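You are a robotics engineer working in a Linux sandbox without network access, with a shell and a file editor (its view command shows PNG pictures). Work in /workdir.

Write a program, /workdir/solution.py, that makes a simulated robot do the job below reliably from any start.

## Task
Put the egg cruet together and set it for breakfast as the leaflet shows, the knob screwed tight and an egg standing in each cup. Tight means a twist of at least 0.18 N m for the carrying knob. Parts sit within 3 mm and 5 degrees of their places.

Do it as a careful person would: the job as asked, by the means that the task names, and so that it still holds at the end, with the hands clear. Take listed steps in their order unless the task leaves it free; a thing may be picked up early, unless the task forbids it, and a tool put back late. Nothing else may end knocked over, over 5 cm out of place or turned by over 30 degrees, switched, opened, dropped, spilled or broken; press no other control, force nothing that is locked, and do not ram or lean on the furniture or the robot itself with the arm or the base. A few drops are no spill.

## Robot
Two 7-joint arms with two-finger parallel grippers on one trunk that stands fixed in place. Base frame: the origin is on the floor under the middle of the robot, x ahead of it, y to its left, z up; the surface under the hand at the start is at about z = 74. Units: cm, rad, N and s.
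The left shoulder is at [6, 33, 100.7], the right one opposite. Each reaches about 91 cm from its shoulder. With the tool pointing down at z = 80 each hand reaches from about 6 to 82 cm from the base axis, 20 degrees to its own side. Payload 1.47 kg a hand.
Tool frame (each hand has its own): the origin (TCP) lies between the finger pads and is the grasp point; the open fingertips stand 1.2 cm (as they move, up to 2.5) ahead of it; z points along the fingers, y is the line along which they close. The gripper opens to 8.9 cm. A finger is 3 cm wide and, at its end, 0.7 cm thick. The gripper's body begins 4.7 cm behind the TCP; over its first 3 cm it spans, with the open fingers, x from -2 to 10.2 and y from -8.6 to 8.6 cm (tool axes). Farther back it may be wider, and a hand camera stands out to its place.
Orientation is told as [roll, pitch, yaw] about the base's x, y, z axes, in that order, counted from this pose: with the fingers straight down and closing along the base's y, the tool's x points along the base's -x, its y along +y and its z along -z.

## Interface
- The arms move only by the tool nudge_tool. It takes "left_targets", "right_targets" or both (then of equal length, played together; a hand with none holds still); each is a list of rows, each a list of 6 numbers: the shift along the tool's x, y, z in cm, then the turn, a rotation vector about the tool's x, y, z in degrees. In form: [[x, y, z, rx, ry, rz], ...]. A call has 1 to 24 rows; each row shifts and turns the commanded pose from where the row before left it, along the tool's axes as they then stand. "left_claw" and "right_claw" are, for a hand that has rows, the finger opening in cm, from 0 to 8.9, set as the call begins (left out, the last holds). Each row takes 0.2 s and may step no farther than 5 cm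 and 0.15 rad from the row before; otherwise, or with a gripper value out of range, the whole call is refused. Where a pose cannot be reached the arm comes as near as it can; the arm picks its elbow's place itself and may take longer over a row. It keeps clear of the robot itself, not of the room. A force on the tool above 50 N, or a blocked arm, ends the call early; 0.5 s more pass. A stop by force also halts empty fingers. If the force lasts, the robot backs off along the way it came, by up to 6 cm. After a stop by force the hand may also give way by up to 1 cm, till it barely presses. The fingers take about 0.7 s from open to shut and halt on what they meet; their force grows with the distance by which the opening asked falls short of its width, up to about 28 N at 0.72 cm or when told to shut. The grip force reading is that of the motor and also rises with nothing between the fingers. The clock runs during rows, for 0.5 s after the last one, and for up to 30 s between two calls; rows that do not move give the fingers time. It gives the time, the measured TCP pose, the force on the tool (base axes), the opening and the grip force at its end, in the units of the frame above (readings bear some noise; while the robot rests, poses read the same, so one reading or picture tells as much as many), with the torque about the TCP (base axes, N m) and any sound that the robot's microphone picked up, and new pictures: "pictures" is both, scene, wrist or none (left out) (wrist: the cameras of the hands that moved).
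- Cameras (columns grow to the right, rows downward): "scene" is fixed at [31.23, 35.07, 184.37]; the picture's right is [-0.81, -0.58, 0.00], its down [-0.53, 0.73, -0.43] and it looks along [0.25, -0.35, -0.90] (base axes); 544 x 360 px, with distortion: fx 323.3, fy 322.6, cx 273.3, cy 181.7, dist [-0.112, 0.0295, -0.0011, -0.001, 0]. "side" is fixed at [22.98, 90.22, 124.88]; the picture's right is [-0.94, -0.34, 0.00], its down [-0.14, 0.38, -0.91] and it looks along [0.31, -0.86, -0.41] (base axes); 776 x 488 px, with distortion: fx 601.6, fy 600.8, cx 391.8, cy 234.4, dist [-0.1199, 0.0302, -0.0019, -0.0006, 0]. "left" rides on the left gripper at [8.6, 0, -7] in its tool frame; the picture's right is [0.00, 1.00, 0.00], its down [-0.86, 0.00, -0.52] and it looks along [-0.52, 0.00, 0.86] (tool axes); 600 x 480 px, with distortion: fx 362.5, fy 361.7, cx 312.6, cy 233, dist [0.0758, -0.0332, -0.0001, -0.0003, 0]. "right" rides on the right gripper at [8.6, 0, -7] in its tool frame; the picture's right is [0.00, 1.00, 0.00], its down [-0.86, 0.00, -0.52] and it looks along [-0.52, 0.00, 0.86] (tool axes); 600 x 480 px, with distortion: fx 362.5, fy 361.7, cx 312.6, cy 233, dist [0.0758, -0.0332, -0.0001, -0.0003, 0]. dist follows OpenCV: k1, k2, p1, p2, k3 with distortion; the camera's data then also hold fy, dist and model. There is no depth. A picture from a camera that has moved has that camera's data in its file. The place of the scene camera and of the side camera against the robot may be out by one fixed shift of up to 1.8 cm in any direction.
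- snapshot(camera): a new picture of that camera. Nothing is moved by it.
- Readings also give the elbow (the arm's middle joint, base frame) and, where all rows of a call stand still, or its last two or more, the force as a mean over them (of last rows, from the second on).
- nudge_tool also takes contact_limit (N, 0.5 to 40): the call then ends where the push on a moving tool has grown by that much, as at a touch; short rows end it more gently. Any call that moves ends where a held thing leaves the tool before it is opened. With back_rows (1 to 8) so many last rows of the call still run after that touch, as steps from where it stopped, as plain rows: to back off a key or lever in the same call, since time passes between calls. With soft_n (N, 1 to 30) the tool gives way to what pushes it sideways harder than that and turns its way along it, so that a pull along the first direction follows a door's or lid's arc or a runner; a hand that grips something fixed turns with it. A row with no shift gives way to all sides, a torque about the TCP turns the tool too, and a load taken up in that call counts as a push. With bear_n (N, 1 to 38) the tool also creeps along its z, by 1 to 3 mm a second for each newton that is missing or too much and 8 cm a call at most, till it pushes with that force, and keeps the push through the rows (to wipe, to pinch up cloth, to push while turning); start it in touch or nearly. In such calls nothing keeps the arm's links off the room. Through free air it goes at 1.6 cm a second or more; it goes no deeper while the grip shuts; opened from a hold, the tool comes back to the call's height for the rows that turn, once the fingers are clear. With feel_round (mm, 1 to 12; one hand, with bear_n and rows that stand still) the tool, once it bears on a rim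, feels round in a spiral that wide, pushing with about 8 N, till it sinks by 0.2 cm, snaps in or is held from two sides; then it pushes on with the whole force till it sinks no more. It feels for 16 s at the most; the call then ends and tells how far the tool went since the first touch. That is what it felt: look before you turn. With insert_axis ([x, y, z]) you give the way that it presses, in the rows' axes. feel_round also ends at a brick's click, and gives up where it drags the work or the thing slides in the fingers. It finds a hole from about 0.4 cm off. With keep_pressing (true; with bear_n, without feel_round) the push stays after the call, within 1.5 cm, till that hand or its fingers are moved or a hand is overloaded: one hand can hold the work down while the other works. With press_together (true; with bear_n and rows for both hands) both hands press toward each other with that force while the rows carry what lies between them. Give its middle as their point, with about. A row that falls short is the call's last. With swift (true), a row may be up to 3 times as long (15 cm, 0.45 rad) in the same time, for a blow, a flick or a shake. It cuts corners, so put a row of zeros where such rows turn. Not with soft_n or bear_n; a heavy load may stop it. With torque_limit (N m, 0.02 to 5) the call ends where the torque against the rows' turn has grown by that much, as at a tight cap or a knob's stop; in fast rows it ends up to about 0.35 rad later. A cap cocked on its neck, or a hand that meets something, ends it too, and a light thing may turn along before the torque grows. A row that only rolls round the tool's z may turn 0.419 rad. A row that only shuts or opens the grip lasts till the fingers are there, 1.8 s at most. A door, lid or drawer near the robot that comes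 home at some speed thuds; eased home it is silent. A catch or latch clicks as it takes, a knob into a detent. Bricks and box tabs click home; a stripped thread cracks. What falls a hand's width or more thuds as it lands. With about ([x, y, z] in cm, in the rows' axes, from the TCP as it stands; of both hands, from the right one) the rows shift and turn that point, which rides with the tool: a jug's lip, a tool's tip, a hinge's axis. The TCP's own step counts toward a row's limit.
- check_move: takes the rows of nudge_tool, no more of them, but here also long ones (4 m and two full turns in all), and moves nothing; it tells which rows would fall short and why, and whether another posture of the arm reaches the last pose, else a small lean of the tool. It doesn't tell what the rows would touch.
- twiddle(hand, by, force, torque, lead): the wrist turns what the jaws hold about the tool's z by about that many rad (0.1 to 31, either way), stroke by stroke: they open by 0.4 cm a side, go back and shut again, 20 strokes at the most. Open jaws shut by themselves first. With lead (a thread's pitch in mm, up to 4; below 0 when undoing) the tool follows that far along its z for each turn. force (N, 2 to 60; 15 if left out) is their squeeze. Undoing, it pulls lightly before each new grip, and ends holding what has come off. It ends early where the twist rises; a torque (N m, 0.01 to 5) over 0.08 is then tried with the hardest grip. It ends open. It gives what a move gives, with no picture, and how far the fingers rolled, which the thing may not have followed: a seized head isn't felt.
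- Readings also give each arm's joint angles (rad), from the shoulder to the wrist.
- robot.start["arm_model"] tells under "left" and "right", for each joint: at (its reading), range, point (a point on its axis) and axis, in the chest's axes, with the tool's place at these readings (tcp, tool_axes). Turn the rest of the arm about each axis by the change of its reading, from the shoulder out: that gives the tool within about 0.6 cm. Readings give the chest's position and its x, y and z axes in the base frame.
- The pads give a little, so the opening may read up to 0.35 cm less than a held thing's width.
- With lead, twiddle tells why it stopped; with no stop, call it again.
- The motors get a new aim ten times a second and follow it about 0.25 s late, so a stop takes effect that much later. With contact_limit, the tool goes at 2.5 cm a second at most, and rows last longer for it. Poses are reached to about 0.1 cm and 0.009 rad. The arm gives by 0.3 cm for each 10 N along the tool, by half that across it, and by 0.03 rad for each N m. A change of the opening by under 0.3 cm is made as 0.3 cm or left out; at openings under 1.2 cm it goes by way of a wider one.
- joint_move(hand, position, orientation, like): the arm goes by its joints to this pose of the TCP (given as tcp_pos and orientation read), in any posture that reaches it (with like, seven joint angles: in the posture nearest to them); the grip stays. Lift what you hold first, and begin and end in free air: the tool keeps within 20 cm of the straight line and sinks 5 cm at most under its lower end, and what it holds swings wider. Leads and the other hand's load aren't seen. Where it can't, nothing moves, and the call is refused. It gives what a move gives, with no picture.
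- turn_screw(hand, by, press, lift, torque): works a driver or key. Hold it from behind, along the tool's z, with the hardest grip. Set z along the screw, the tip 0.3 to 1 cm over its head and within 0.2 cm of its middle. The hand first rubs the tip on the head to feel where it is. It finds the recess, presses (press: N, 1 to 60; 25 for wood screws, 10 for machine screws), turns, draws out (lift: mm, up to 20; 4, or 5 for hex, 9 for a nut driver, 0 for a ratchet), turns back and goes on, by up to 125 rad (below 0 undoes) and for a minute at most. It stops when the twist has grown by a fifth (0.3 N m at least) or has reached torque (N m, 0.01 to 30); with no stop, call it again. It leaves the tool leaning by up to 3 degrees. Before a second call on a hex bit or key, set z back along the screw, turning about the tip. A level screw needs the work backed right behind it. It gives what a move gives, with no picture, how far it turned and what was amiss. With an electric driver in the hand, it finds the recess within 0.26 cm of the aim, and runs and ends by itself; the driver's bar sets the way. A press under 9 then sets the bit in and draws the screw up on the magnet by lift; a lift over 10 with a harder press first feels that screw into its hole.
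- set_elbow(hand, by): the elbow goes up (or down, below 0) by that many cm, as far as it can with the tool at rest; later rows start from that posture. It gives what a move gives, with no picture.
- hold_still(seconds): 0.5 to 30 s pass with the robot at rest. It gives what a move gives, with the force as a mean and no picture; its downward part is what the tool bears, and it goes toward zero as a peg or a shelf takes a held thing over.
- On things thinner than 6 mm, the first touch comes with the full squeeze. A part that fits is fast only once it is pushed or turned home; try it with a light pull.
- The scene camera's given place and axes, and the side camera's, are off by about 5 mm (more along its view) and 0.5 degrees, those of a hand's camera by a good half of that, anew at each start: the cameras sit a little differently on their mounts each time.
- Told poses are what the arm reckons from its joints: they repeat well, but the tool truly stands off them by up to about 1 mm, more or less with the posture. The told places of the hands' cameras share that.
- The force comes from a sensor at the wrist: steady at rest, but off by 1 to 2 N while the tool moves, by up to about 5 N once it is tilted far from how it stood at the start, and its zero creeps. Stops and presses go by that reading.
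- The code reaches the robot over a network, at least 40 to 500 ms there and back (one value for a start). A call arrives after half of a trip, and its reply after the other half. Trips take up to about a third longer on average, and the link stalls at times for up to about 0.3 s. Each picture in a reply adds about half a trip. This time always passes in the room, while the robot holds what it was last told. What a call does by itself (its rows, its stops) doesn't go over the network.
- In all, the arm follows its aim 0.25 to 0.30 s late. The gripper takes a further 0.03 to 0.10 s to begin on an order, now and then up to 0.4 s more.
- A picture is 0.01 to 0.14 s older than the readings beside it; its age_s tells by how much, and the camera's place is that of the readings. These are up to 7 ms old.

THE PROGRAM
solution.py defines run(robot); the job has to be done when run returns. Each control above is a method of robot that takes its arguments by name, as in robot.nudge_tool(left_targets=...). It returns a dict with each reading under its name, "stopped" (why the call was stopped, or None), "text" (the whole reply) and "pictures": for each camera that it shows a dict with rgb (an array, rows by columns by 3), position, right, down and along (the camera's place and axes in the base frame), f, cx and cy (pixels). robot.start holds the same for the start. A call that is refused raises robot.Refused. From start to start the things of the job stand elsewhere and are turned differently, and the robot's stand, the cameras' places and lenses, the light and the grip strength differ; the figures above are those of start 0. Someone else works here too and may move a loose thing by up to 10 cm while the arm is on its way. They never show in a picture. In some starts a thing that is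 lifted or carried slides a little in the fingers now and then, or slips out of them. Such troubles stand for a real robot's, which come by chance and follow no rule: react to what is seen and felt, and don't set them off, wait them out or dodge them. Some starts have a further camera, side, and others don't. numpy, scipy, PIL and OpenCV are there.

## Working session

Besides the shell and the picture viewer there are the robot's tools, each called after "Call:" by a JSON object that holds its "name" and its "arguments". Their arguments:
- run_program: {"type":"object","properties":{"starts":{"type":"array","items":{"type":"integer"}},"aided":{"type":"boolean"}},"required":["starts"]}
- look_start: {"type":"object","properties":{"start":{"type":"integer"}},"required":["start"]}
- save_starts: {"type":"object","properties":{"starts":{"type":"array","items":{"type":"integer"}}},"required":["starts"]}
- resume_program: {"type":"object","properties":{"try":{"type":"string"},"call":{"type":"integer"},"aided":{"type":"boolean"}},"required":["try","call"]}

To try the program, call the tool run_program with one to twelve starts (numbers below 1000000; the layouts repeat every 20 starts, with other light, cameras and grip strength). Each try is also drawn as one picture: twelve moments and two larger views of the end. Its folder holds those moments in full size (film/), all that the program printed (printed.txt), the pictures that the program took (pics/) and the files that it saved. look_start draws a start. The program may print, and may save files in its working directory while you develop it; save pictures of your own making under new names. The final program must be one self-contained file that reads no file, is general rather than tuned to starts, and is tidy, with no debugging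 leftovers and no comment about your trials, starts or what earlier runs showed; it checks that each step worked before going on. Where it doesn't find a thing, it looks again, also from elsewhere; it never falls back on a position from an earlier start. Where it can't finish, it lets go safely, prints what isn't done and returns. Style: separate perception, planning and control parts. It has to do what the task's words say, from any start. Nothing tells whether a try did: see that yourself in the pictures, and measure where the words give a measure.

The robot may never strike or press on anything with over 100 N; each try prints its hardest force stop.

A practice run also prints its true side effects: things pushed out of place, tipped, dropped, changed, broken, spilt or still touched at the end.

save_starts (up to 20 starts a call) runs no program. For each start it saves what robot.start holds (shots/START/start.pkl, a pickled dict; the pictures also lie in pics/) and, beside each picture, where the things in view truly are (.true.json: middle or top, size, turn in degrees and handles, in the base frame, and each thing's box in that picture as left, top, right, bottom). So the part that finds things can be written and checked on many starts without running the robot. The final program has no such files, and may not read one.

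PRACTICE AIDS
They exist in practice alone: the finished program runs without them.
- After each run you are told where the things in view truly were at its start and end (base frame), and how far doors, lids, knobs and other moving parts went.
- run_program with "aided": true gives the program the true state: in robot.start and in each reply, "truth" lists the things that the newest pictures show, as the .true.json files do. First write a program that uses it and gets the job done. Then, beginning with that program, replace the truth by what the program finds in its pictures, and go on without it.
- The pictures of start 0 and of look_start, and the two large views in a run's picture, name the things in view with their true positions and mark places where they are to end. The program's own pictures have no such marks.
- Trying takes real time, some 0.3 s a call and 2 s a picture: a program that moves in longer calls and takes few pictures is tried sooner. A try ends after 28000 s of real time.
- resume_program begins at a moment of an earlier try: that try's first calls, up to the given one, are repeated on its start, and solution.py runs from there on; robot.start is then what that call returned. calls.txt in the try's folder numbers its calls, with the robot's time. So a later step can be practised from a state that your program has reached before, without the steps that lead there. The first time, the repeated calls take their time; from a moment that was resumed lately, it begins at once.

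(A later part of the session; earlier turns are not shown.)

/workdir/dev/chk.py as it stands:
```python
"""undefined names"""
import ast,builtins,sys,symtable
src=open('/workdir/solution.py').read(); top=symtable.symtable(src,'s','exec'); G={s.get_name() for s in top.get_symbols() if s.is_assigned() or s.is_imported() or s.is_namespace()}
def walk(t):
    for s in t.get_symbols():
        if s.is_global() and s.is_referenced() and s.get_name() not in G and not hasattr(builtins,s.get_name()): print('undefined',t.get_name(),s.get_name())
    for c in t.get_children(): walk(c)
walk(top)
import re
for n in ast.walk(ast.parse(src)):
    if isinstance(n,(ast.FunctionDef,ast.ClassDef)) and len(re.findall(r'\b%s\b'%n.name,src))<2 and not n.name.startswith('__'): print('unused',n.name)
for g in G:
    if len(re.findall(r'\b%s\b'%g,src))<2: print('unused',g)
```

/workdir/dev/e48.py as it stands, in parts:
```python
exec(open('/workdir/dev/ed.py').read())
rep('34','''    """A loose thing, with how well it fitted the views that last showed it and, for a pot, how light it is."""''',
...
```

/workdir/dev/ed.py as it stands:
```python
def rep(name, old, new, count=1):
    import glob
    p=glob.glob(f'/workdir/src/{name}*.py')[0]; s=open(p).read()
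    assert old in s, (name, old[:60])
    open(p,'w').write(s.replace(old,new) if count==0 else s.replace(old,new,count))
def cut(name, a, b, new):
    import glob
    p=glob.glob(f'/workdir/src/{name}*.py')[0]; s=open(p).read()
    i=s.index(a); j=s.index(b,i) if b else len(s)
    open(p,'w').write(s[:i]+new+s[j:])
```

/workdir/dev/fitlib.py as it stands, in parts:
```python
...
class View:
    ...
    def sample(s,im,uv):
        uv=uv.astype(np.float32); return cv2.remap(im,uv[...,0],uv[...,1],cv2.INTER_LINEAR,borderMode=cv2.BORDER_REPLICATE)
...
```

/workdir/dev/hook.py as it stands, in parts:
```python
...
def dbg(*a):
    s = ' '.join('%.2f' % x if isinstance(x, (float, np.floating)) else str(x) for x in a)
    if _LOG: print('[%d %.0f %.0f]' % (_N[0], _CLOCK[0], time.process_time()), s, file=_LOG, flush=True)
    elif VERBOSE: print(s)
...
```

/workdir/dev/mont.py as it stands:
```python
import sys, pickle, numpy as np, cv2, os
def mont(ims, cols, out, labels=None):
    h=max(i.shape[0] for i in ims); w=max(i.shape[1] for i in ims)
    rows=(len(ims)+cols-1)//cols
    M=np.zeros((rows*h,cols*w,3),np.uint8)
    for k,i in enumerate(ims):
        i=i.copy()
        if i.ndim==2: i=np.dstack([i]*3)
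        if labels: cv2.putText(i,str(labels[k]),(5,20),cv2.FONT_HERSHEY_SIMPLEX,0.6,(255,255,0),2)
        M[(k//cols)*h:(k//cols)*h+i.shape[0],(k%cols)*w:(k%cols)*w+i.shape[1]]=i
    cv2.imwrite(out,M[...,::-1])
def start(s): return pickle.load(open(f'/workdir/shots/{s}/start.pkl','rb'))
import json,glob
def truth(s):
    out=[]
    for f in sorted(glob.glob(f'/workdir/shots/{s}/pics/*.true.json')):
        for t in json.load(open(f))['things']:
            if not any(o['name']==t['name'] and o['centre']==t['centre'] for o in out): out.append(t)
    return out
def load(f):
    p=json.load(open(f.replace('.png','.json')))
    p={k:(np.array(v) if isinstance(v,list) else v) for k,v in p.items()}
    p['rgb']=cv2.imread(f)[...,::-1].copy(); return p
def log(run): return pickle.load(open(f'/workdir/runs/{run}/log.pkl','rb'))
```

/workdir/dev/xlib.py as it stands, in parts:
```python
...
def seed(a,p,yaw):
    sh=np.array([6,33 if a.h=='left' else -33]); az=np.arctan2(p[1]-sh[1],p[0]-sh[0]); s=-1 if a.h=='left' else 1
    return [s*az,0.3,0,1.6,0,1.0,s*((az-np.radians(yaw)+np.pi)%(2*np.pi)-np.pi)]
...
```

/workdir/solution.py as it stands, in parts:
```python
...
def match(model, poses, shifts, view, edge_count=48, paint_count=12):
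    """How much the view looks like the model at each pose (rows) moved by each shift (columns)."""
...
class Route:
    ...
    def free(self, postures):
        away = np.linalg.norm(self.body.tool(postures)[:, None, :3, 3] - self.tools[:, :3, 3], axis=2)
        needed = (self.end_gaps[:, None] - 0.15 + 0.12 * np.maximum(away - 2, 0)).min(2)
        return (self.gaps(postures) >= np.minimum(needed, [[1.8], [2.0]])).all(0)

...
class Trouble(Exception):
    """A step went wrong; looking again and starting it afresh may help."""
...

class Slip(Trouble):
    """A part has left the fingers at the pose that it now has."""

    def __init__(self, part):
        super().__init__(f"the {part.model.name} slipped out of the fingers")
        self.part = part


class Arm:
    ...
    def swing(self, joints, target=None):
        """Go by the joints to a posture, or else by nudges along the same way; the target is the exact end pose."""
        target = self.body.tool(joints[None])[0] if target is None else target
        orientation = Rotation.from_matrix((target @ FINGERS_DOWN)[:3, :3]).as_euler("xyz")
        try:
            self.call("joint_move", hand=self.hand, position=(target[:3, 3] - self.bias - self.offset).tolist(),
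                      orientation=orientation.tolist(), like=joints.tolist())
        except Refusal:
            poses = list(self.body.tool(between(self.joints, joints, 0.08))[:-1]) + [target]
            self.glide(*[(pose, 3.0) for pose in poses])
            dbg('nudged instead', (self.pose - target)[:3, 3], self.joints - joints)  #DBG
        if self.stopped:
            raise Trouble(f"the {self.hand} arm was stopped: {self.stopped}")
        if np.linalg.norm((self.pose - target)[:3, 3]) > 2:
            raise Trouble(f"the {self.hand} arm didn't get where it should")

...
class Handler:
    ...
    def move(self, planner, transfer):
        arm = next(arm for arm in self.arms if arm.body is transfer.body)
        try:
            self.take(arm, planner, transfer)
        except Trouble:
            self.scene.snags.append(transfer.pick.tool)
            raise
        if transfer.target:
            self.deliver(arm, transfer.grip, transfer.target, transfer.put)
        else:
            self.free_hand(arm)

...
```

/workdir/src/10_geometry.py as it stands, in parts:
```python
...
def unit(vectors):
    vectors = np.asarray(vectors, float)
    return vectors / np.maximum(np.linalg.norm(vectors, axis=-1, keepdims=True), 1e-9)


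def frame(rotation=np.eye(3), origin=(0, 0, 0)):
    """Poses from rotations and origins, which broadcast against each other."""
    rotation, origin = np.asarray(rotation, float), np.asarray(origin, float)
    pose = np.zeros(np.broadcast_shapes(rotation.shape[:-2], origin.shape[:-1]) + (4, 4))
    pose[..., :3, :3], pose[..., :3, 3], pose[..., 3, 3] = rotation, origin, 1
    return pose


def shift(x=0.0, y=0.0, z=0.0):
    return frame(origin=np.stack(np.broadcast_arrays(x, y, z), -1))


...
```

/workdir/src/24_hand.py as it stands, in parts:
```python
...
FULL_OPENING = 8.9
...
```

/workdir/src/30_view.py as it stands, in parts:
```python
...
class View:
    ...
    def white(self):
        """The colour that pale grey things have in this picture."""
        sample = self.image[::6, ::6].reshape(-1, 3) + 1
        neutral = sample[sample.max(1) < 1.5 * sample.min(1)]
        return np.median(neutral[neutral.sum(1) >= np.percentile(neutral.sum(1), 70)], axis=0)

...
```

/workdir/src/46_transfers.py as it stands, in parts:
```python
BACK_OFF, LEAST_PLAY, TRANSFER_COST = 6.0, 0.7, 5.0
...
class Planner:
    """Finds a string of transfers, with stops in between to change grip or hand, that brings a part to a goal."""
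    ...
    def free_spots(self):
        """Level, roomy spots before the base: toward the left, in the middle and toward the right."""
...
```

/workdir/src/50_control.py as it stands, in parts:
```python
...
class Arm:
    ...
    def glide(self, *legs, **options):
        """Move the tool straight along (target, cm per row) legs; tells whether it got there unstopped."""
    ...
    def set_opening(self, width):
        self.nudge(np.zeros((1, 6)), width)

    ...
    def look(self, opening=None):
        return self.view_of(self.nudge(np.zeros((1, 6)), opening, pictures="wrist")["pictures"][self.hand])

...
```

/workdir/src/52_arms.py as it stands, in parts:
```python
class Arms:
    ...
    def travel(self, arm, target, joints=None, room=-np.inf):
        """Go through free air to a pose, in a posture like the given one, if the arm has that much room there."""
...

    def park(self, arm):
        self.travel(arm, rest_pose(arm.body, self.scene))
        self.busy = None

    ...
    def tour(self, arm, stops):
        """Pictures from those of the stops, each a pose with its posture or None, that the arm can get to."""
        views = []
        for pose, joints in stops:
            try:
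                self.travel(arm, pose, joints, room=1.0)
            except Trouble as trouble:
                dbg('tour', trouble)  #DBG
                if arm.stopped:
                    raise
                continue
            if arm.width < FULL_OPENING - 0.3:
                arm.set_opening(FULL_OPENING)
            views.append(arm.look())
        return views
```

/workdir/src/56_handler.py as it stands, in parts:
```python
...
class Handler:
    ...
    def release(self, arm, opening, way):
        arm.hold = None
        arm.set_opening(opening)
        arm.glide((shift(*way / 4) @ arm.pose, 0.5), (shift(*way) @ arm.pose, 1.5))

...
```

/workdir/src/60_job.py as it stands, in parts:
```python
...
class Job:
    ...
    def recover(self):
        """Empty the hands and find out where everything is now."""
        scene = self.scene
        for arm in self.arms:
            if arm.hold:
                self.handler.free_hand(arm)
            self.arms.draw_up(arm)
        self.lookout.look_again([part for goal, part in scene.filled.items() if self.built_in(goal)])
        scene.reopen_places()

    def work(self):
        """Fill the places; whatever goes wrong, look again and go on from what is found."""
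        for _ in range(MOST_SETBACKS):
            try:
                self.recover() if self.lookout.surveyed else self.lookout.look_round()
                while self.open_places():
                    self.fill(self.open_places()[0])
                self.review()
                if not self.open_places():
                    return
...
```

```bash
cd /workdir; python dev/sm.py 026 106 110 | cut -c1-360 | grep -E "start|!!|<"; grep -h "no route" runs/02[3-6]*/log.txt | sed 's/  */ /g' | cut -c1-200
```

```text
=== start 106 
  egg 1@322: L1>0 !!@324 the egg is no longer where it was; <gone []> R16>15 l0.07 d(0.15,0.8) 
=== start 110 <no route right [ 0.73 0.28 -0.02 1.9 0. 0.58 2.36] [ 1.1 0.51 -0.04 1.68 -0.84 0.95 1.82] > <tour there is no clear way> 
  spoon bar@113: L18>0@t999 <askew 2.57 [ 1.03 26.13 35.5 ] q 0.73 1.00 0.5 [71.52 48.9 80.29] t10 h6 ERR [-0.88 0.3 5.> <free_hand there is no way to put the spoon bar down> L0>0 l0.03 d(0.04,0.0) 
  egg 3@360: R1>0 !!@363 the egg is no longer where it was; <tour a pose is out of reach> <gone []> R38>45 l-0.03 d(0.10,2.4) 
  egg 4@467: R43>60@t0 <REFUSED joint_move it found no way there; nothing moved [ 57.7 -28.1 86. ] [ 0.23 0.18 0.0> l0.21 L3>0 l0.03 d(0.08,1.2) 
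  salt pot@537: L45>45 <no route left [-0.08 -0.47 -0.01 2.33 0. 1.27 -0.09] [ 0.89 0.82 -0.14 1.61 -0.16 -0.06 0.> !!@539 there is no clear way; <tour a pose is out of reach> <gone []> R0>0@t0 l-0.15 L0>0 l0.04 d(0.13,0.0) 
  spoon 4@795: R22>23 l6.68 p6.68 f(-0.01,-0.47,-0.03) d(0.16,1.9) <tour a pose is out of reach> END 857 calls 1750s cpu 143
[36 64 1] no route left [ 0.44 -0.44 0.02 2.6 -0.44 0.54 0.78] [-0.19 -0.57 -0.02 2.71 0.21 0.47 -0.38] [45.83 40.49 98.57]
[69 117 2] no route right [ 0.52 -0.34 0.06 2.5 -0.5 0.58 0.95] [-0.06 -0.6 -0.01 2.74 0.07 0.46 -0.13] [ 45.83 -35.51 98.57]
[36 59 1] no route left [ 0.43 -0.45 0.02 2.6 -0.43 0.53 0.77] [-0.2 -0.57 -0.02 2.72 0.22 0.48 -0.39] [45.71 40.75 98.6 ]
[69 114 2] no route right [ 0.53 -0.34 0.05 2.5 -0.51 0.57 0.95] [-0.06 -0.61 -0.01 2.75 0.06 0.47 -0.11] [ 45.71 -35.25 98.6 ]
[140 282 48] no route left [ 0.43 -0.45 0.02 2.6 -0.44 0.53 0.79] [-0.2 -0.57 -0.02 2.71 0.22 0.48 -0.39] [45.72 40.75 98.62]
[169 334 48] no route right [ 0.52 -0.34 0.06 2.5 -0.5 0.58 0.95] [-0.06 -0.61 -0.01 2.75 0.06 0.47 -0.11] [ 45.72 -35.25 98.62]
[220 436 53] no route left [ 0.43 -0.45 0.02 2.6 -0.44 0.53 0.79] [-0.2 -0.57 -0.02 2.72 0.22 0.48 -0.39] [45.71 40.72 98.62]
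[249 488 53] no route right [ 0.53 -0.34 0.05 2.5 -0.5 0.58 0.94] [-0.06 -0.61 -0.01 2.75 0.07 0.47 -0.12] [ 45.71 -35.28 98.62]
[292 575 57] no route left [ 0.43 -0.45 0.02 2.6 -0.45 0.53 0.79] [-0.2 -0.57 -0.02 2.72 0.22 0.48 -0.39] [45.71 40.74 98.62]
[321 627 58] no route right [ 0.52 -0.34 0.05 2.5 -0.5 0.57 0.95] [-0.06 -0.61 -0.01 2.75 0.07 0.47 -0.12] [ 45.71 -35.26 98.62]
[386 746 64] no route left [ 0.43 -0.45 0.01 2.6 -0.44 0.53 0.78] [-0.2 -0.57 -0.02 2.71 0.22 0.48 -0.39] [45.72 40.73 98.62]
[415 798 64] no route right [ 0.52 -0.34 0.05 2.5 -0.51 0.57 0.95] [-0.06 -0.61 -0.01 2.75 0.07 0.47 -0.12] [ 45.72 -35.27 98.62]
[477 916 76] no route left [ 0.43 -0.45 0.02 2.6 -0.44 0.54 0.78] [-0.2 -0.57 -0.02 2.71 0.22 0.48 -0.39] [45.71 40.74 98.62]
[506 966 77] no route right [ 0.52 -0.34 0.06 2.5 -0.51 0.57 0.95] [-0.06 -0.61 -0.01 2.75 0.06 0.47 -0.12] [ 45.71 -35.26 98.62]
[550 1048 81] no route left [ 0.43 -0.45 0.02 2.6 -0.44 0.53 0.78] [-0.2 -0.57 -0.02 2.71 0.22 0.48 -0.39] [45.72 40.74 98.62]
[579 1099 81] no route right [ 0.52 -0.34 0.05 2.5 -0.5 0.57 0.94] [-0.06 -0.61 -0.01 2.75 0.06 0.47 -0.12] [ 45.72 -35.26 98.62]
[1030 2200 213] no route right [ 0.52 -0.34 0.05 2.5 -0.5 0.58 0.94] [-0.06 -0.61 -0.01 2.75 0.06 0.47 -0.11] [ 45.69 -35.25 98.62]
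[1059 2249 214] no route left [ 0.44 -0.45 0.01 2.6 -0.43 0.54 0.77] [-0.2 -0.57 -0.02 2.72 0.22 0.48 -0.39] [45.69 40.75 98.62]
[36 57 1] no route left [ 0.43 -0.44 0.02 2.6 -0.43 0.53 0.78] [-0.19 -0.57 -0.02 2.72 0.21 0.48 -0.38] [45.71 40.57 98.58]
[69 107 2] no route right [ 0.52 -0.34 0.05 2.5 -0.5 0.58 0.94] [-0.06 -0.61 -0.01 2.75 0.07 0.46 -0.12] [ 45.71 -35.43 98.58]
[597 1338 105] no route right [ 0.52 -0.34 0.05 2.5 -0.5 0.58 0.94] [-0.06 -0.61 -0.01 2.75 0.07 0.46 -0.12] [ 45.7 -35.39 98.6 ]
[626 1386 105] no route left [ 0.44 -0.45 0.01 2.6 -0.44 0.53 0.78] [-0.19 -0.57 -0.02 2.72 0.22 0.48 -0.38] [45.7 40.61 98.6 ]
[766 1685 155] no route right [ 0.52 -0.34 0.06 2.5 -0.51 0.58 0.95] [-0.06 -0.61 -0.01 2.75 0.07 0.46 -0.12] [ 45.68 -35.4 98.6 ]
[795 1734 155] no route left [ 0.43 -0.45 0.03 2.6 -0.44 0.53 0.79] [-0.19 -0.58 -0.02 2.72 0.22 0.48 -0.38] [45.68 40.6 98.6 ]
[837 1817 165] no route right [ 0.52 -0.34 0.06 2.5 -0.51 0.58 0.95] [-0.06 -0.61 -0.01 2.75 0.07 0.46 -0.12] [ 45.68 -35.4 98.6 ]
[866 1867 166] no route left [ 0.44 -0.45 0.02 2.6 -0.44 0.54 0.78] [-0.19 -0.58 -0.02 2.72 0.22 0.48 -0.38] [45.68 40.6 98.6 ]
[74 123 2] no route right [ 0.64 -0.24 0.05 2.4 -0.57 0.63 1.1 ] [ 0.06 -0.61 0.01 2.75 -0.07 0.47 0.12] [ 45.63 -30.71 98.59]
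[35 60 2] no route left [ 0.01 -0.33 0.01 2.55 -0.02 0.39 0.02] [ 0.21 -0.81 0.02 2.85 -0.18 0.58 0.35] [40.7 26.46 98.58]
[51 85 2] no route right [ 0.76 0.27 -0.04 1.91 0.03 0.58 2.33] [ 1.1 0.5 -0.04 1.69 -0.84 0.94 1.82] [46.48 15.41 90.26]
[68 112 2] no route right [ 0.81 -0.23 0.06 2.37 -0.61 0.73 1.28] [ 0.06 -0.82 0.22 2.85 0.05 0.57 0.22] [ 40.7 -25.54 98.58]
[73 134 2] no route right [ 0.71 -0.36 0.06 2.5 -0.57 0.69 1.16] [ 0.08 -0.84 0.01 2.87 -0.07 0.57 0.14] [ 40.88 -30.41 98.57]
[310 823 69] no route right [ 0.71 -0.36 0.06 2.5 -0.56 0.68 1.16] [ 0.08 -0.84 0.01 2.87 -0.07 0.57 0.14] [ 40.83 -30.44 98.59]
[443 1124 103] no route right [ 0.71 -0.36 0.06 2.5 -0.56 0.68 1.16] [ 0.08 -0.84 0.01 2.87 -0.07 0.57 0.14] [ 40.86 -30.42 98.59]
[520 1314 132] no route right [ 0.72 -0.36 0.06 2.5 -0.56 0.69 1.16] [ 0.08 -0.84 0.01 2.87 -0.07 0.57 0.14] [ 40.86 -30.47 98.59]
[639 1589 170] no route right [ 0.09 -0.47 -0.01 2.34 0. 1.27 0.08] [-1.45 -1.86 1.35 2.85 -1.18 -1.58 -0.96] [ 38.9 -24.85 83.02]
[649 1608 171] no route right [ 0.71 -0.36 0.06 2.5 -0.56 0.68 1.16] [ 0.08 -0.84 0.01 2.87 -0.07 0.57 0.14] [ 40.87 -30.39 98.59]
[53 80 1] no route right [ 0.73 0.28 -0.02 1.9 0. 0.58 2.36] [ 1.1 0.51 -0.04 1.68 -0.84 0.95 1.82] [46.61 15.48 90.28]
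[539 1160 116] no route left [-0.08 -0.47 -0.01 2.33 0. 1.27 -0.09] [ 0.89 0.82 -0.14 1.61 -0.16 -0.06 0.29] [ 59.65 -20.77 84.05]
[145 284 27] no route left [ 1.46 1.1 -0.06 1.2 -0.9 1.8 2.45] [0.74 0.58 0.01 1.5 0.24 1.33 1.45] [42.79 -8.5 87.2 ]
```

```bash
cd /workdir; cat src/40_kinematics.py src/42_routes.py
```

```text
# ======================================================================================
# Planning
# ======================================================================================

FINGERS_DOWN = turn(Y, 180)


def tool_pose(position, heading, tilt):
    """A pose with the hand's camera toward the heading; a tilt above zero raises the camera's side."""
    return frame(origin=position) @ turn(Z, np.add(heading, 180)) @ turn(Y, tilt) @ FINGERS_DOWN


def wrapped(angles):
    return (angles + np.pi) % (2 * np.pi) - np.pi


class Kinematics:
    """Where an arm's links stand for given joint angles, and joint angles for given tool poses."""

    def __init__(self, start, hand):
        model = start["arm_model"][hand]
        chest = frame(np.transpose(start["chest axes"]), start["chest position"])
        self.side, self.other = 1 if hand == "left" else -1, None
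        self.limits = np.array(model["range"]) + [0.08, -0.08]
        self.limits[3] = 0.45, 2.9
        self.set_axes(place(chest, model["point"]), unit(model["axis"]) @ chest[:3, :3].T)
        to_zero = self.links(-np.array([model["at"]]))[0]
        self.set_axes(np.einsum("jab,jb->ja", to_zero[:, :3, :3], self.points) + to_zero[:, :3, 3],
                      np.einsum("jab,jb->ja", to_zero[:, :3, :3], self.axes))
        tool_axes = Rotation.from_matrix(np.transpose(model["tool_axes"])).as_matrix()
        self.tool_at_zero = to_zero[6] @ chest @ frame(tool_axes, model["tcp"])
        self.shoulder = np.array([*self.points[0, :2], self.points[1, 2]])
        self.sphere_links = ARM_SPHERES[:, 0].astype(int)
        self.sphere_centres = self.shoulder + ARM_SPHERES[:, 1:4] * [1, self.side, 1]

    def set_axes(self, points, axes):
        self.points, self.axes = points, axes
        twists = np.zeros((7, 4, 4))
        twists[:, :3, :3], twists[:, :3, 3] = np.cross(np.eye(3), axes[:, None]), np.cross(points, axes)
        self.twists, self.twists_squared = twists, twists @ twists

    def links(self, joints):
        turns = np.eye(4) + np.sin(joints)[..., None, None] * self.twists \
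            + (1 - np.cos(joints))[..., None, None] * self.twists_squared
        for k in range(1, 7):
            turns[:, k] = turns[:, k - 1] @ turns[:, k]
        return turns

    def tool(self, joints):
        return self.links(joints)[:, 6] @ self.tool_at_zero

    def spheres(self, links):
        links = links[:, self.sphere_links]
        return (links[..., :3, :3] @ self.sphere_centres[..., None])[..., 0] + links[..., :3, 3]

    def may_reach(self, tools):
        """Whether these tool poses are within the arm's length, and clear of the other arm's shoulder."""
        axis = tools[:, :3, 2]
        way = tools[:, :3, 3] - WRIST_BEHIND * axis - self.shoulder
        along = (way * axis).sum(1)
        stretch = np.hypot(along, np.linalg.norm(way - along[:, None] * axis, axis=1) - WRIST_ASIDE)
        return (stretch < ARM_LENGTH) & (np.linalg.norm(tools[:, :2, 3] - self.other.shoulder[:2], axis=1) > 36)

    def first_guess(self, tools):
        way = tools[:, :3, 3] - WRIST_BEHIND * tools[:, :3, 2] - self.shoulder
        bearing = np.arctan2(way[:, 1], way[:, 0])
        joints = np.tile([0, 0.3, 0, 1.6, 0, 1.0, 0], (len(tools), 1))
        joints[:, 0] = bearing * self.axes[0, 2]
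        axes = np.swapaxes(self.tool(joints)[:, :3, :3], 1, 2) @ tools[:, :3, :3]
        roll = np.arctan2(axes[:, 1, 0] - axes[:, 0, 1], axes[:, 0, 0] + axes[:, 1, 1])
        joints[:, 6] = roll * (self.axes[6] @ self.tool_at_zero[:3, 2])
        return joints

    def solve(self, tools, seeds=None, wall=None):
        """Joint angles for the tool poses and which of them are reached.

        From seeds the joints move as little as they can, as they do in a nudge. Otherwise the arm
        takes an easy posture that keeps off the wall, which stands at that y.
        """
        joints = self.first_guess(tools) if seeds is None else np.array(np.broadcast_to(seeds, (len(tools), 7)))
        ease = np.array([0, 0, 1e-3, 0, 1e-4, 0, 0]) * (seeds is None)
        for _ in range(24 if seeds is None else 10):
            links = self.links(joints)
            axes = (links[..., :3, :3] @ self.axes[..., None])[..., 0]
            points = (links[..., :3, :3] @ self.points[..., None])[..., 0] + links[..., :3, 3]
            now = links[:, 6] @ self.tool_at_zero
            twist = np.cross(now[:, :3, :3], tools[:, :3, :3], axis=1).sum(2) / 2
            error = np.hstack([(tools - now)[:, :3, 3] / 25, twist])
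            jacobian = np.concatenate([np.cross(axes, now[:, None, :3, 3] - points) / 25, axes], 2)
            normal = jacobian @ np.swapaxes(jacobian, 1, 2) + np.diag(ease + 5e-4)
            pull = (jacobian @ error[..., None])[..., 0] - ease * joints
            if wall is not None:
                centres = self.spheres(links)
                short = np.maximum(wall + 4 + ARM_SPHERES[:, 4] - centres[..., 1], 0)
                levers = np.cross(axes[:, :, None], centres[:, None] - points[:, :, None])[..., 1] \
                    * (np.arange(7)[:, None] <= self.sphere_links) * (short[:, None] > 0)
                normal += 5e-5 * levers @ np.swapaxes(levers, 1, 2)
                pull += 5e-5 * (levers @ short[..., None])[..., 0]
            step = np.linalg.solve(normal, pull[..., None])[..., 0]
            joints += step * np.minimum(1, 0.45 / (np.abs(step).max(1, keepdims=True) + 1e-9))
            joints[:, :6] = np.clip(joints[:, :6], *self.limits[:6].T)
        if seeds is None:
            joints[:, 6] = wrapped(joints[:, 6])
            return self.solve(tools, joints)
        facing = (now[:, :3, :3] * tools[:, :3, :3]).sum((1, 2)) > 2.9
        return joints, (np.abs(error).max(1) < 0.002) & facing & (np.abs(joints[:, 6]) < self.limits[6, 1] - 0.1)

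    def awkwardness(self, joints):
        """A cost for postures near full stretch, near the wrist's dead point or far twisted."""
        elbow, (twist, bend, spin) = joints[:, 3], np.abs(joints[:, 4:].T)
        return 2 * ramp(-elbow, -1.15, -0.85) + 12 * ramp(-elbow, -0.85, -0.55) + ramp(elbow, 2.5, 2.85) \
            + ramp(-bend, -0.35, 0) + 0.3 * twist + 0.1 * spin + ramp(spin, 2.4, 2.9)


@dataclass
class Load:
    """What a hand carries on its way: its opening, and spheres round the held part in the tool's frame."""
    width: float
    centres: np.ndarray = field(default_factory=lambda: np.zeros((0, 3)))

    def spheres(self, tools):
        centres = np.concatenate([hand_centres(self.width), self.centres])
        return place(tools, centres), np.concatenate([HAND_RADII, np.full(len(self.centres), 0.2)])


def arm_solids(body, joints):
    """The room that an arm takes."""
    links = body.links(joints[None])
    centres = np.concatenate([body.spheres(links)[0], place(body.tool(joints[None])[0], np.outer((-1, -8, -16), Z))])
    radii = np.concatenate([ARM_SPHERES[:, 4], (7, 11, 6)])
    return Solids(frame(origin=centres), np.outer(radii, (1, 1, 1)), radii)


def rest_pose(body, scene):
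    return tool_pose((40, body.side * 33 + 3, scene.level + 28), 0, 0)


def resting_arm(body, scene):
    """The room that an arm takes while it waits for the other."""
    return arm_solids(body, body.solve(rest_pose(body, scene)[None], wall=scene.wall)[0][0])


def between(start, end, step):
    count = max(1, int(np.ceil(np.abs(end - start).max() / step)))
    return np.linspace(start, end, count + 1)[1:]


class Route:
    """The search for a way between two postures. Near its ends it may be as close to things as they are."""

    def __init__(self, body, start, goal, load, solids):
        self.body, self.load, self.solids = body, load, solids
        self.ends = np.array([start, goal])
        self.tools, self.end_gaps = body.tool(self.ends), self.gaps(self.ends)

    def gaps(self, postures):
        """For each posture, the clearance of the hand with its load and of the arm."""
        links = self.body.links(postures)
        return np.array([self.solids.clearance(*self.load.spheres(links[:, 6] @ self.body.tool_at_zero)),
                         self.solids.clearance(self.body.spheres(links), ARM_SPHERES[:, 4])])

    def free(self, postures):
        away = np.linalg.norm(self.body.tool(postures)[:, None, :3, 3] - self.tools[:, :3, 3], axis=2)
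        needed = (self.end_gaps[:, None] - 0.15 + 0.12 * np.maximum(away - 2, 0)).min(2)
        return (self.gaps(postures) >= np.minimum(needed, [[1.8], [2.0]])).all(0)

    def clear(self, first, second):
        return all(self.free(between(first, second, step)).all() for step in (0.15, 0.02))

    def exits(self, end, height, count=3):
        """The nearest postures that can be got to from an end and have the tool at that height."""
        joints, tool = self.ends[end], self.tools[end]
        leans = turn(unit(np.cross(Z, self.body.shoulder - tool[:3, 3])), (0, 12, 25)) @ frame(tool[:3, :3])
        spots = lattice(span(8, 4), span(8, 4)) + (*tool[:2, 3], height)
        postures, reached = self.body.solve(products(frame(origin=spots), leans), joints)
        ways = np.repeat(np.linalg.norm(spots - tool[:3, 3], axis=1), len(leans))
        costs = ways + 8 * np.abs(postures - joints).max(1)
        ranked = [postures[k] for k in costs.argsort() if reached[k]]
        return list(islice((posture for posture in ranked if self.clear(joints, posture)), count))

    def options(self, level, wall):
        """Strings of postures to go by, the lowest and shortest first."""
        yield []
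        exits = [[]], [[]]
        for rise in (0.5, 4, 8, 13, 19):
            height = self.tools[:, 2, 3].max() + rise
            exits = [[[]] + [[posture] for posture in self.exits(end, height)] for end in (0, 1)]
            yield from sorted((first + last for first in exits[0] for last in exits[1] if first or last), key=len)
        hubs = tool_pose([(x, self.body.side * y, level + 32) for x, y in ((42, 22), (42, 8), (50, 22))], 0, 0)
        for hub in self.body.solve(hubs, wall=wall)[0]:
            yield from (first + [np.append(hub[:6], spin)] + last
                        for spin in self.ends[:, 6] for first in exits[0] for last in exits[1])

    def find(self, level, wall):
        """The postures to pass through after the start, or None."""
        for option in self.options(level, wall):
            legs = list(zip([self.ends[0]] + option, option + [self.ends[1]]))
            if all(self.clear(*leg) for leg in sorted(legs, key=lambda leg: -np.abs(leg[1] - leg[0]).max())):
                return np.concatenate([between(*leg, 1.2) for leg in legs])
        return None
```

```bash
cd /workdir; cat > dev/t41.py <<'E'
exec(open('/workdir/dev/lib.py').read())
import os
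rows=[]
for r in sorted(glob.glob('/workdir/runs/0*')):
    for hand in ('left','right'):
        fs=sorted(glob.glob(f'{r}/pics/0[0-9][0-9]_{hand}.png'))[1:9]
        if len(fs)<4: continue
        w=[];sh=[]
        for f in fs:
            s=cv2.imread(f)[::6,::6,::-1].reshape(-1,3).astype(float)+1
            bright=np.median(s[s.sum(1)>=np.percentile(s.sum(1),75)],0); w.append(bright); sh.append((s.max(1)<1.5*s.min(1)).mean())
        w=np.median(w,0); rows.append((w.max()/w.min(),min(sh),w,os.path.basename(r),hand))
rows.sort(key=lambda r:-r[0])
print(len(rows))
for r in rows[:8]: print('%.2f %.2f'%r[:2],r[2].round(),*r[3:])
print(np.percentile([r[0] for r in rows],[10,50,90]), 'brightness',np.percentile([r[2].mean() for r in rows],[0,10,50,90,100]))
E
python dev/t41.py
```

```text
190
1.37 0.83 [172. 146. 126.] 025_start88 right
1.28 0.86 [154. 142. 120.] 018_start1 left
1.28 0.91 [182. 160. 143.] 026_start102 right
1.26 0.89 [164. 147. 130.] 026_start102 left
1.26 0.91 [182. 164. 144.] 021_start53 right
1.25 0.93 [156. 138. 126.] 023_start64 right
1.24 0.89 [170. 156. 137.] 018_start7 left
1.24 0.89 [170. 156. 137.] 019_start7 left
[1.033 1.115 1.201] brightness [126.583 137.5   152.583 173.683 200.5  ]
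```

```bash
cd /workdir; cat > dev/t42.py <<'E'
exec(open('/workdir/dev/lib.py').read())
import random; random.seed(1)
fs=[f for f in glob.glob('/workdir/runs/02[1-6]*/pics/*.png') if 'left' in f or 'right' in f]; fs=random.sample(fs,1200)
def old(s):
    n=s[s.max(1)<1.5*s.min(1)]; return np.median(n[n.sum(1)>=np.percentile(n.sum(1),70)],axis=0) if len(n) else np.full(3,np.nan)
def new(s,k=1.4):
    t=s/s.sum(1,keepdims=True); t=t/np.median(t,axis=0); n=s[t.max(1)<k*t.min(1)]
    return np.median(n[n.sum(1)>=np.percentile(n.sum(1),70)],axis=0)
d=[];e=[]
for f in fs:
    s=cv2.GaussianBlur(cv2.imread(f)[:,:,::-1].astype(np.float32),(0,0),0.8)[::6,::6].reshape(-1,3)+1
    d.append(np.abs(new(s)/old(s)-1).max()); c=np.array([1.25,1,0.78]); e.append((np.abs(old(s*c)/c/old(s)-1).max(),np.abs(new(s*c)/c/new(s)-1).max()))
print(np.percentile(d,[50,90,99,100])); e=np.array(e); print(np.isnan(e).mean(0), np.nanpercentile(e,[50,90,99,100],axis=0))
E
python dev/t42.py
```

```text
[0.    0.001 0.01  0.109]
[0.077 0.   ] [[0.58  0.   ]
 [0.742 0.   ]
 [0.965 0.   ]
 [0.991 0.001]]
```

```bash
cd /workdir; cat > dev/e49.py <<'E'
exec(open('/workdir/dev/ed.py').read())
rep('30','''        """The colour that pale grey things have in this picture."""
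        sample = self.image[::6, ::6].reshape(-1, 3) + 1
        neutral = sample[sample.max(1) < 1.5 * sample.min(1)]
''','''        """The colour that pale grey things have in this picture, most of which is some shade of grey."""
        sample = np.maximum(self.image[::6, ::6].reshape(-1, 3), 0) + 1
        tints = unit(sample) / np.median(unit(sample), axis=0)
        neutral = sample[tints.max(1) < 1.4 * tints.min(1)]
''')
cut('56','''        if arm.hold:
            hold = arm.hold
            spots = Planner''',None,'''        if arm.hold:
            self.lower_anyhow(arm)

    def lower_anyhow(self, arm):
        """Lower the held part just as it lies in the hand, over the nearest free spot that the arm can get to."""
        hold, spots = arm.hold, Planner(self.scene, [], arm.hold.part).free_spots()
        for spot in sorted(spots, key=lambda spot: np.linalg.norm(spot - arm.pose[:3, 3])):
            if self.arms.try_travel(arm, frame(arm.pose[:3, :3], spot + 14 * Z), arm.joints):
                break
        arm.glide((shift(z=self.scene.level - arm.pose[2, 3]) @ arm.pose, 0.3), contact_limit=4)
        hold.part.pose = arm.pose @ hold.pose
        self.release(arm, arm.width + 1.2, BACK_OFF * Z)


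''')
rep('52','''    def park(self, arm):''','''    def try_travel(self, arm, target, joints):
        """Travel to a pose if there is a way and room to spare there; tells whether the arm went."""
        try:
            self.travel(arm, target, joints, room=1.0)
        except Trouble as trouble:
            dbg('tour', trouble)  #DBG
            if arm.stopped or isinstance(trouble, Slip):
                raise
            return False
        return True

    def park(self, arm):''')
rep('52','''            try:
                self.travel(arm, pose, joints, room=1.0)
            except Trouble as trouble:
                dbg('tour', trouble)  #DBG
                if arm.stopped:
                    raise
                continue
            if arm.width < FULL_OPENING - 0.3:
                arm.set_opening(FULL_OPENING)
            views.append(arm.look())
''','''            if self.try_travel(arm, pose, joints):
                if arm.width < FULL_OPENING - 0.3:
                    arm.set_opening(FULL_OPENING)
                views.append(arm.look())
''')
E
python dev/e49.py; grep -n "def unit" -A3 src/10_geometry.py; cat src/10_geometry.py src/20_shapes.py; cat dev/build.py
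```

```text
8:def unit(vectors):
9-    vectors = np.asarray(vectors, float)
10-    return vectors / np.maximum(np.linalg.norm(vectors, axis=-1, keepdims=True), 1e-9)
11-
# ======================================================================================
# Geometry
# ======================================================================================

X, Y, Z = np.eye(3)


def unit(vectors):
    vectors = np.asarray(vectors, float)
    return vectors / np.maximum(np.linalg.norm(vectors, axis=-1, keepdims=True), 1e-9)


def frame(rotation=np.eye(3), origin=(0, 0, 0)):
    """Poses from rotations and origins, which broadcast against each other."""
    rotation, origin = np.asarray(rotation, float), np.asarray(origin, float)
    pose = np.zeros(np.broadcast_shapes(rotation.shape[:-2], origin.shape[:-1]) + (4, 4))
    pose[..., :3, :3], pose[..., :3, 3], pose[..., 3, 3] = rotation, origin, 1
    return pose


def shift(x=0.0, y=0.0, z=0.0):
    return frame(origin=np.stack(np.broadcast_arrays(x, y, z), -1))


def turn(axis, degrees):
    return frame(Rotation.from_rotvec(np.multiply.outer(np.radians(degrees), axis)).as_matrix())


def inverse(pose):
    rotation = np.swapaxes(pose[..., :3, :3], -1, -2)
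    return frame(rotation, -(rotation @ pose[..., :3, 3:])[..., 0])


def place(pose, points):
    """Points given in the pose's frame, expressed in the frame around it."""
    points = np.asarray(points, float)
    if points.ndim == 1:
        return pose[..., :3, :3] @ points + pose[..., :3, 3]
    return points @ np.swapaxes(pose[..., :3, :3], -1, -2) + pose[..., None, :3, 3]


def products(first, second):
    """Every pose of the first set followed by every pose of the second."""
    return (np.reshape(first, (-1, 1, 4, 4)) @ np.reshape(second, (1, -1, 4, 4))).reshape(-1, 4, 4)


def moved(pose, step, pivot):
    """The pose after a shift step[:3] and a turn step[3:] about the pivot."""
    change = Rotation.from_rotvec(step[3:]).as_matrix()
    return frame(change, pivot + step[:3] - change @ pivot) @ pose


def rotation_between(first, second):
    """The rotation vector that takes the first pose's axes to the second's."""
    change = second[..., :3, :3] @ np.swapaxes(first[..., :3, :3], -1, -2)
    return Rotation.from_matrix(change).as_rotvec()


def angle(first, second):
    return np.degrees(np.arccos(np.clip((unit(first) * unit(second)).sum(-1), -1, 1)))


def swing(source, target):
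    """The smallest turn that takes one direction to another."""
    return turn(unit(np.cross(source, target) + 1e-9 * Y), angle(source, target))


def span(reach, step):
    """Values from -reach to reach that include zero."""
    count = int(round(reach / step))
    return step * np.arange(-count, count + 1)


def lattice(xs, ys, zs=(0.0,)):
    return np.stack(np.meshgrid(xs, ys, zs, indexing="ij"), -1).reshape(-1, 3)


@dataclass
class Solids:
    """A set of boxes with rounded upright edges; a cylinder is a box that is all rounding."""
    poses: np.ndarray
    halves: np.ndarray
    roundings: np.ndarray

    def __add__(self, other):
        return Solids(np.concatenate([self.poses, other.poses]), np.concatenate([self.halves, other.halves]),
                      np.concatenate([self.roundings, other.roundings]))

    def __getitem__(self, chosen):
        return Solids(self.poses[chosen], self.halves[chosen], self.roundings[chosen])

    def at(self, pose):
        return Solids(pose @ self.poses, self.halves, self.roundings)

    def grown(self, margin):
        return Solids(self.poses, self.halves + margin, np.maximum(self.roundings + margin, 0))

    def widened(self, margin):
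        return Solids(self.poses, self.halves + (margin, margin, 0), self.roundings + margin)

    def to_local(self, points):
        return (points - self.poses[:, None, :3, 3]) @ self.poses[:, :3, :3]

    def local_distances(self, local):
        beyond, rounding = np.abs(local) - self.halves[:, None], self.roundings[:, None]
        x, y, z = beyond[..., 0] + rounding, beyond[..., 1] + rounding, beyond[..., 2]
        side = np.sqrt(np.maximum(x, 0) ** 2 + np.maximum(y, 0) ** 2) + np.minimum(np.maximum(x, y), 0) - rounding
        return np.sqrt(np.maximum(side, 0) ** 2 + np.maximum(z, 0) ** 2) + np.minimum(np.maximum(side, z), 0)

    def distances(self, points):
        """The signed distance of each solid (rows) to each point (columns)."""
        return self.local_distances(self.to_local(np.reshape(points, (-1, 3))))

    def clearance(self, centres, radii, limit=3.0):
        """For each row of spheres, its least distance to any solid, up to the limit."""
        middles = centres.mean(1)
        extents = (np.linalg.norm(centres - middles[:, None], axis=2) + radii).max(1)
        least = np.full(len(centres), limit)
        for index, near in enumerate(self.distances(middles) < extents + limit):
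            if near.any():
                gaps = self[[index]].distances(centres[near]).reshape(near.sum(), -1) - radii
                least[near] = np.minimum(least[near], gaps.min(1))
        return least

    def block(self, points, eye):
        """Which of the points are hidden from the eye."""
        start = self.to_local(points)
        way = self.to_local(eye[None]) - start + 1e-9
        first, second = (-self.halves[:, None] - start) / way, (self.halves[:, None] - start) / way
        enter = np.maximum(np.minimum(first, second).max(2), 0.25 / np.linalg.norm(eye - points, axis=1))
        leave = np.minimum(np.maximum(first, second).min(2), 1)
        inside = self.local_distances(start + way * ((enter + leave) / 2)[..., None]) < 0
        return ((enter < leave) & inside).any(0)


NOTHING = Solids(np.zeros((0, 4, 4)), np.zeros((0, 3)), np.zeros(0))


def box(xs, ys, zs, rounding=0.0):
    limits = np.array([xs, ys, zs], float)
    return Solids(frame(origin=[limits.mean(1)]), np.abs(np.diff(limits)).T / 2, np.array([rounding]))


def cylinder(radius, zs, x=0.0, y=0.0):
    return box((x - radius, x + radius), (y - radius, y + radius), zs, radius)


def rounded_outline(half_x, half_y, rounding, step):
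    """Points and outward normals round a rectangle with rounded corners."""
    inner = np.array([half_x - rounding, half_y - rounding, 0])
    arc_points = int(round(rounding * np.pi / 2 / step))
    points, normals = [], []
    for quarter in range(4):
        bearings = (quarter + (np.arange(arc_points) + 0.5) / max(arc_points, 1)) * np.pi / 2
        arc = np.stack([np.cos(bearings), np.sin(bearings), 0 * bearings], -1)
        side = np.round(turn(Z, 90 * quarter)[:3, 0])
        along = np.cross(Z, side)
        count = int(round(2 * abs(inner @ along) / step))
        fractions = (2 * np.arange(count) + 1) / max(count, 1) - 1
        points += [inner * (side + np.outer(fractions, along)) + rounding * side,
                   inner * (side + along) + rounding * arc]
        normals += [np.tile(side, (count, 1)), arc]
    return np.concatenate(points), np.concatenate(normals)


# ======================================================================================
# Models: what the things look like and the room they take
# ======================================================================================
# A shape tells, for eyes given in its own frame, the edges that a camera sees there:
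# points, tangents and which of them show.


class Lathe:
    """A turned shape: a profile of (radius, height) points and the rings that show on it."""

    def __init__(self, profile, rings=(), step=0.3):
        self.profile = np.array(profile, float)
        samples, normals = [], []
        for start, end in zip(self.profile, self.profile[1:]):
            count = max(1, int(round(np.linalg.norm(end - start) / step)))
            samples += [start + (end - start) * (k + 0.5) / count for k in range(count)]
            normals += [unit([end[1] - start[1], start[0] - end[0]])] * count
        self.samples, self.normals = np.array(samples), np.array(normals)
        circles = [rounded_outline(radius, radius, radius, step) for radius, _ in rings]
        self.ring_points = np.concatenate([np.zeros((0, 3))] + [c[0] + r[1] * Z for c, r in zip(circles, rings)])
        self.ring_tangents = np.cross(Z, np.concatenate([np.zeros((0, 3))] + [c[1] for c in circles]))

    def radius(self, heights):
        return np.interp(heights, self.profile[:, 1], self.profile[:, 0], left=0, right=0)

    def edges(self, eyes):
        (radius, height), (outward, upward) = np.tile(self.samples.T, 2), np.tile(self.normals.T, 2)
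        cosine = (radius - upward * (eyes[:, 2:] - height) / np.maximum(outward, 1e-3)) \
            / np.maximum(np.hypot(eyes[:, :1], eyes[:, 1:2]), 1e-3)
        bearing = np.arctan2(eyes[:, 1:2], eyes[:, :1]) \
            + np.repeat([1, -1], len(self.samples)) * np.arccos(np.clip(cosine, -1, 1))
        radial = np.stack([np.cos(bearing), np.sin(bearing), 0 * bearing], -1)
        points = radial * radius[:, None] + np.outer(height, Z)
        tangents = unit(np.cross(radial * outward[:, None] + np.outer(upward, Z), eyes[:, None] - points))
        repeat = (len(eyes), 1, 1)
        points = np.concatenate([points, np.tile(self.ring_points, repeat)], 1)
        tangents = np.concatenate([tangents, np.tile(self.ring_tangents, repeat)], 1)
        exists = np.concatenate([np.abs(cosine) < 1, np.ones((len(eyes), len(self.ring_points)), bool)], 1)
        return points, tangents, exists & ~self.hides(points, eyes)

    def hides(self, points, eyes):
        steps = np.array([0.1, 0.25, 0.5, 0.8, 1.2, 1.7, 2.3, 3.0, 3.8, 4.7])
        probes = points + steps[:, None, None, None] * unit(eyes[:, None] - points)
        return (np.hypot(probes[..., 0], probes[..., 1]) < self.radius(probes[..., 2]) - 0.02).any(0)


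class Ovoid:
    """A smooth egg shape on the z axis; taper narrows its top, flatness squashes it along x."""

    def __init__(self, radius, bottom, top, taper=0.0, flatness=1.0, count=48):
        latitude = np.linspace(-np.pi / 2, np.pi / 2, 91)
        self.centre = Z * (bottom + top) / 2
        self.radii = radius * np.cos(latitude) * (1 - taper * np.sin(latitude))
        self.heights = (top - bottom) / 2 * np.sin(latitude)
        self.slopes = np.arctan2(-np.gradient(self.radii), np.gradient(self.heights))
        self.scale = np.array([flatness, 1, 1])
        self.bearings = np.linspace(0, 2 * np.pi, count, endpoint=False)[:, None]

    def edges(self, eyes):
        eyes = ((eyes - self.centre) / self.scale)[:, None]
        ahead = unit(eyes)
        across = unit(np.cross(ahead, Z) + 1e-6 * X)
        sideways = np.cos(self.bearings) * across + np.sin(self.bearings) * np.cross(ahead, across)
        normals = sideways
        for _ in range(3):
            slopes = np.arcsin(np.clip(normals[..., 2:], -1, 1))
            points = unit(normals * [1, 1, 0]) * np.interp(slopes, self.slopes, self.radii) \
                + Z * np.interp(slopes, self.slopes, self.heights)
            lean = (sideways * points).sum(-1) / (ahead * (eyes - points)).sum(-1)
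            normals = unit(sideways + lean[..., None] * ahead)
        tangents = unit(np.cross(normals, eyes - points) * self.scale)
        return points * self.scale + self.centre, tangents, np.ones(points.shape[:2], bool)


class Slab:
    """A flat piece between two heights. Outlines are (x, y, half_x, half_y, rounding)."""

    def __init__(self, bottom, top, outlines=(), holes=(), step=0.3):
        pieces = []
        for outline, is_hole in [(o, False) for o in outlines] + [(h, True) for h in holes]:
            points, normals = rounded_outline(*outline[2:], step)
            for height, face in ((top, Z), (bottom, -Z)):
                faces = np.tile(face, (len(points), 1))
                pieces.append((points + [*outline[:2], height], np.cross(Z, normals),
                               faces, faces if is_hole else normals))
        self.points, self.tangents, self.faces, self.walls = map(np.concatenate, zip(*pieces))

    def edges(self, eyes):
        sight = eyes[:, None] - self.points
        shows = ((sight * self.faces).sum(-1) > 0) | ((sight * self.walls).sum(-1) > 0)
        repeat = (len(eyes), 1, 1)
        return np.tile(self.points, repeat), np.tile(self.tangents, repeat), shows


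import glob,sys
src=''.join(open(f).read() for f in sorted(glob.glob('/workdir/src/*.py')))
if sys.argv[1:]==['final']:
    src=''.join(l for l in src.splitlines(True) if not l.rstrip().endswith('#DBG'))
    open('/workdir/solution.py','w').write(src.rstrip()+'\n')
else:
    src+=open('/workdir/dev/hook.py').read()
    for f in sys.argv[1:]: src+=open(f).read()
    src+='\nrun = hooked(run)\n'
    open('/workdir/solution.py','w').write(src)
compile(open('/workdir/solution.py').read(),'solution.py','exec')
```

```bash
cd /workdir; cat > dev/e50.py <<'E'
exec(open('/workdir/dev/ed.py').read())
rep('50','''class Slip(Trouble):''','''class Bump(Trouble):
    """An arm was stopped on a way that was thought to be free."""


class Slip(Trouble):''')
rep('50','''raise Trouble(f"the {self.hand} arm was stopped''','''raise Bump(f"the {self.hand} arm was stopped''')
rep('52','''        except Trouble as trouble:
            dbg('tour', trouble)  #DBG
            if arm.stopped or isinstance(trouble, Slip):
                raise
            return False
''','''        except (Bump, Slip):
            raise
        except Trouble:
            dbg('tour', sys.exc_info()[1])  #DBG
            return False
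''')
rep('56','''        except Trouble as trouble:
            dbg('free_hand', trouble)  #DBG
''','''        except Trouble:
            dbg('free_hand', sys.exc_info()[1])  #DBG
''')
E
python dev/e50.py; cd dev; python build.py final; awk 'length>120' ../solution.py; python chk.py; wc -l ../solution.py; grep -n -i "dbg\|dump\|truth\|start [0-9]\|layout\|trial" ../solution.py; python -m pyflakes ../solution.py 2>&1 | head; python -m pycodestyle --max-line-length=120 ../solution.py 2>&1 | head; grep -n "^class \|^def \|^# [A-Z]" ../solution.py | wc -l; python - <<'E'
import re
L=open('/workdir/solution.py').read().split('\n')
for i,l in enumerate(L):
    if re.match(r'(class |def |@dataclass|# =====)',l) and not re.match(r'(@|# )',L[i-1]) and (L[i-1] or L[i-2] or not L[i-3]): print(i+1,l[:60])
    if l!=l.rstrip(): print('trail',i+1)
E
```

```text
2363 ../solution.py
python3.13: No module named pyflakes
python3.13: No module named pycodestyle
86
14 # ==========================================================
```

```bash
cd /workdir; echo >> src/00_head.py; cd dev; python build.py; cp -r ../src ../bak/src_c8b; sed -n 1,20p ../solution.py
```

```text
"""Assemble the egg cruet as its leaflet shows and set it for breakfast.

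The file has five sections: geometry, the models of the things, perception, planning and
control; the job at the end ties them together. Lengths are in cm, poses are 4 x 4 matrices.
"""
from dataclasses import dataclass, field
from functools import cached_property
from itertools import islice

import cv2
import numpy as np
from scipy.spatial.transform import Rotation


# ======================================================================================
# Geometry
# ======================================================================================

X, Y, Z = np.eye(3)
```

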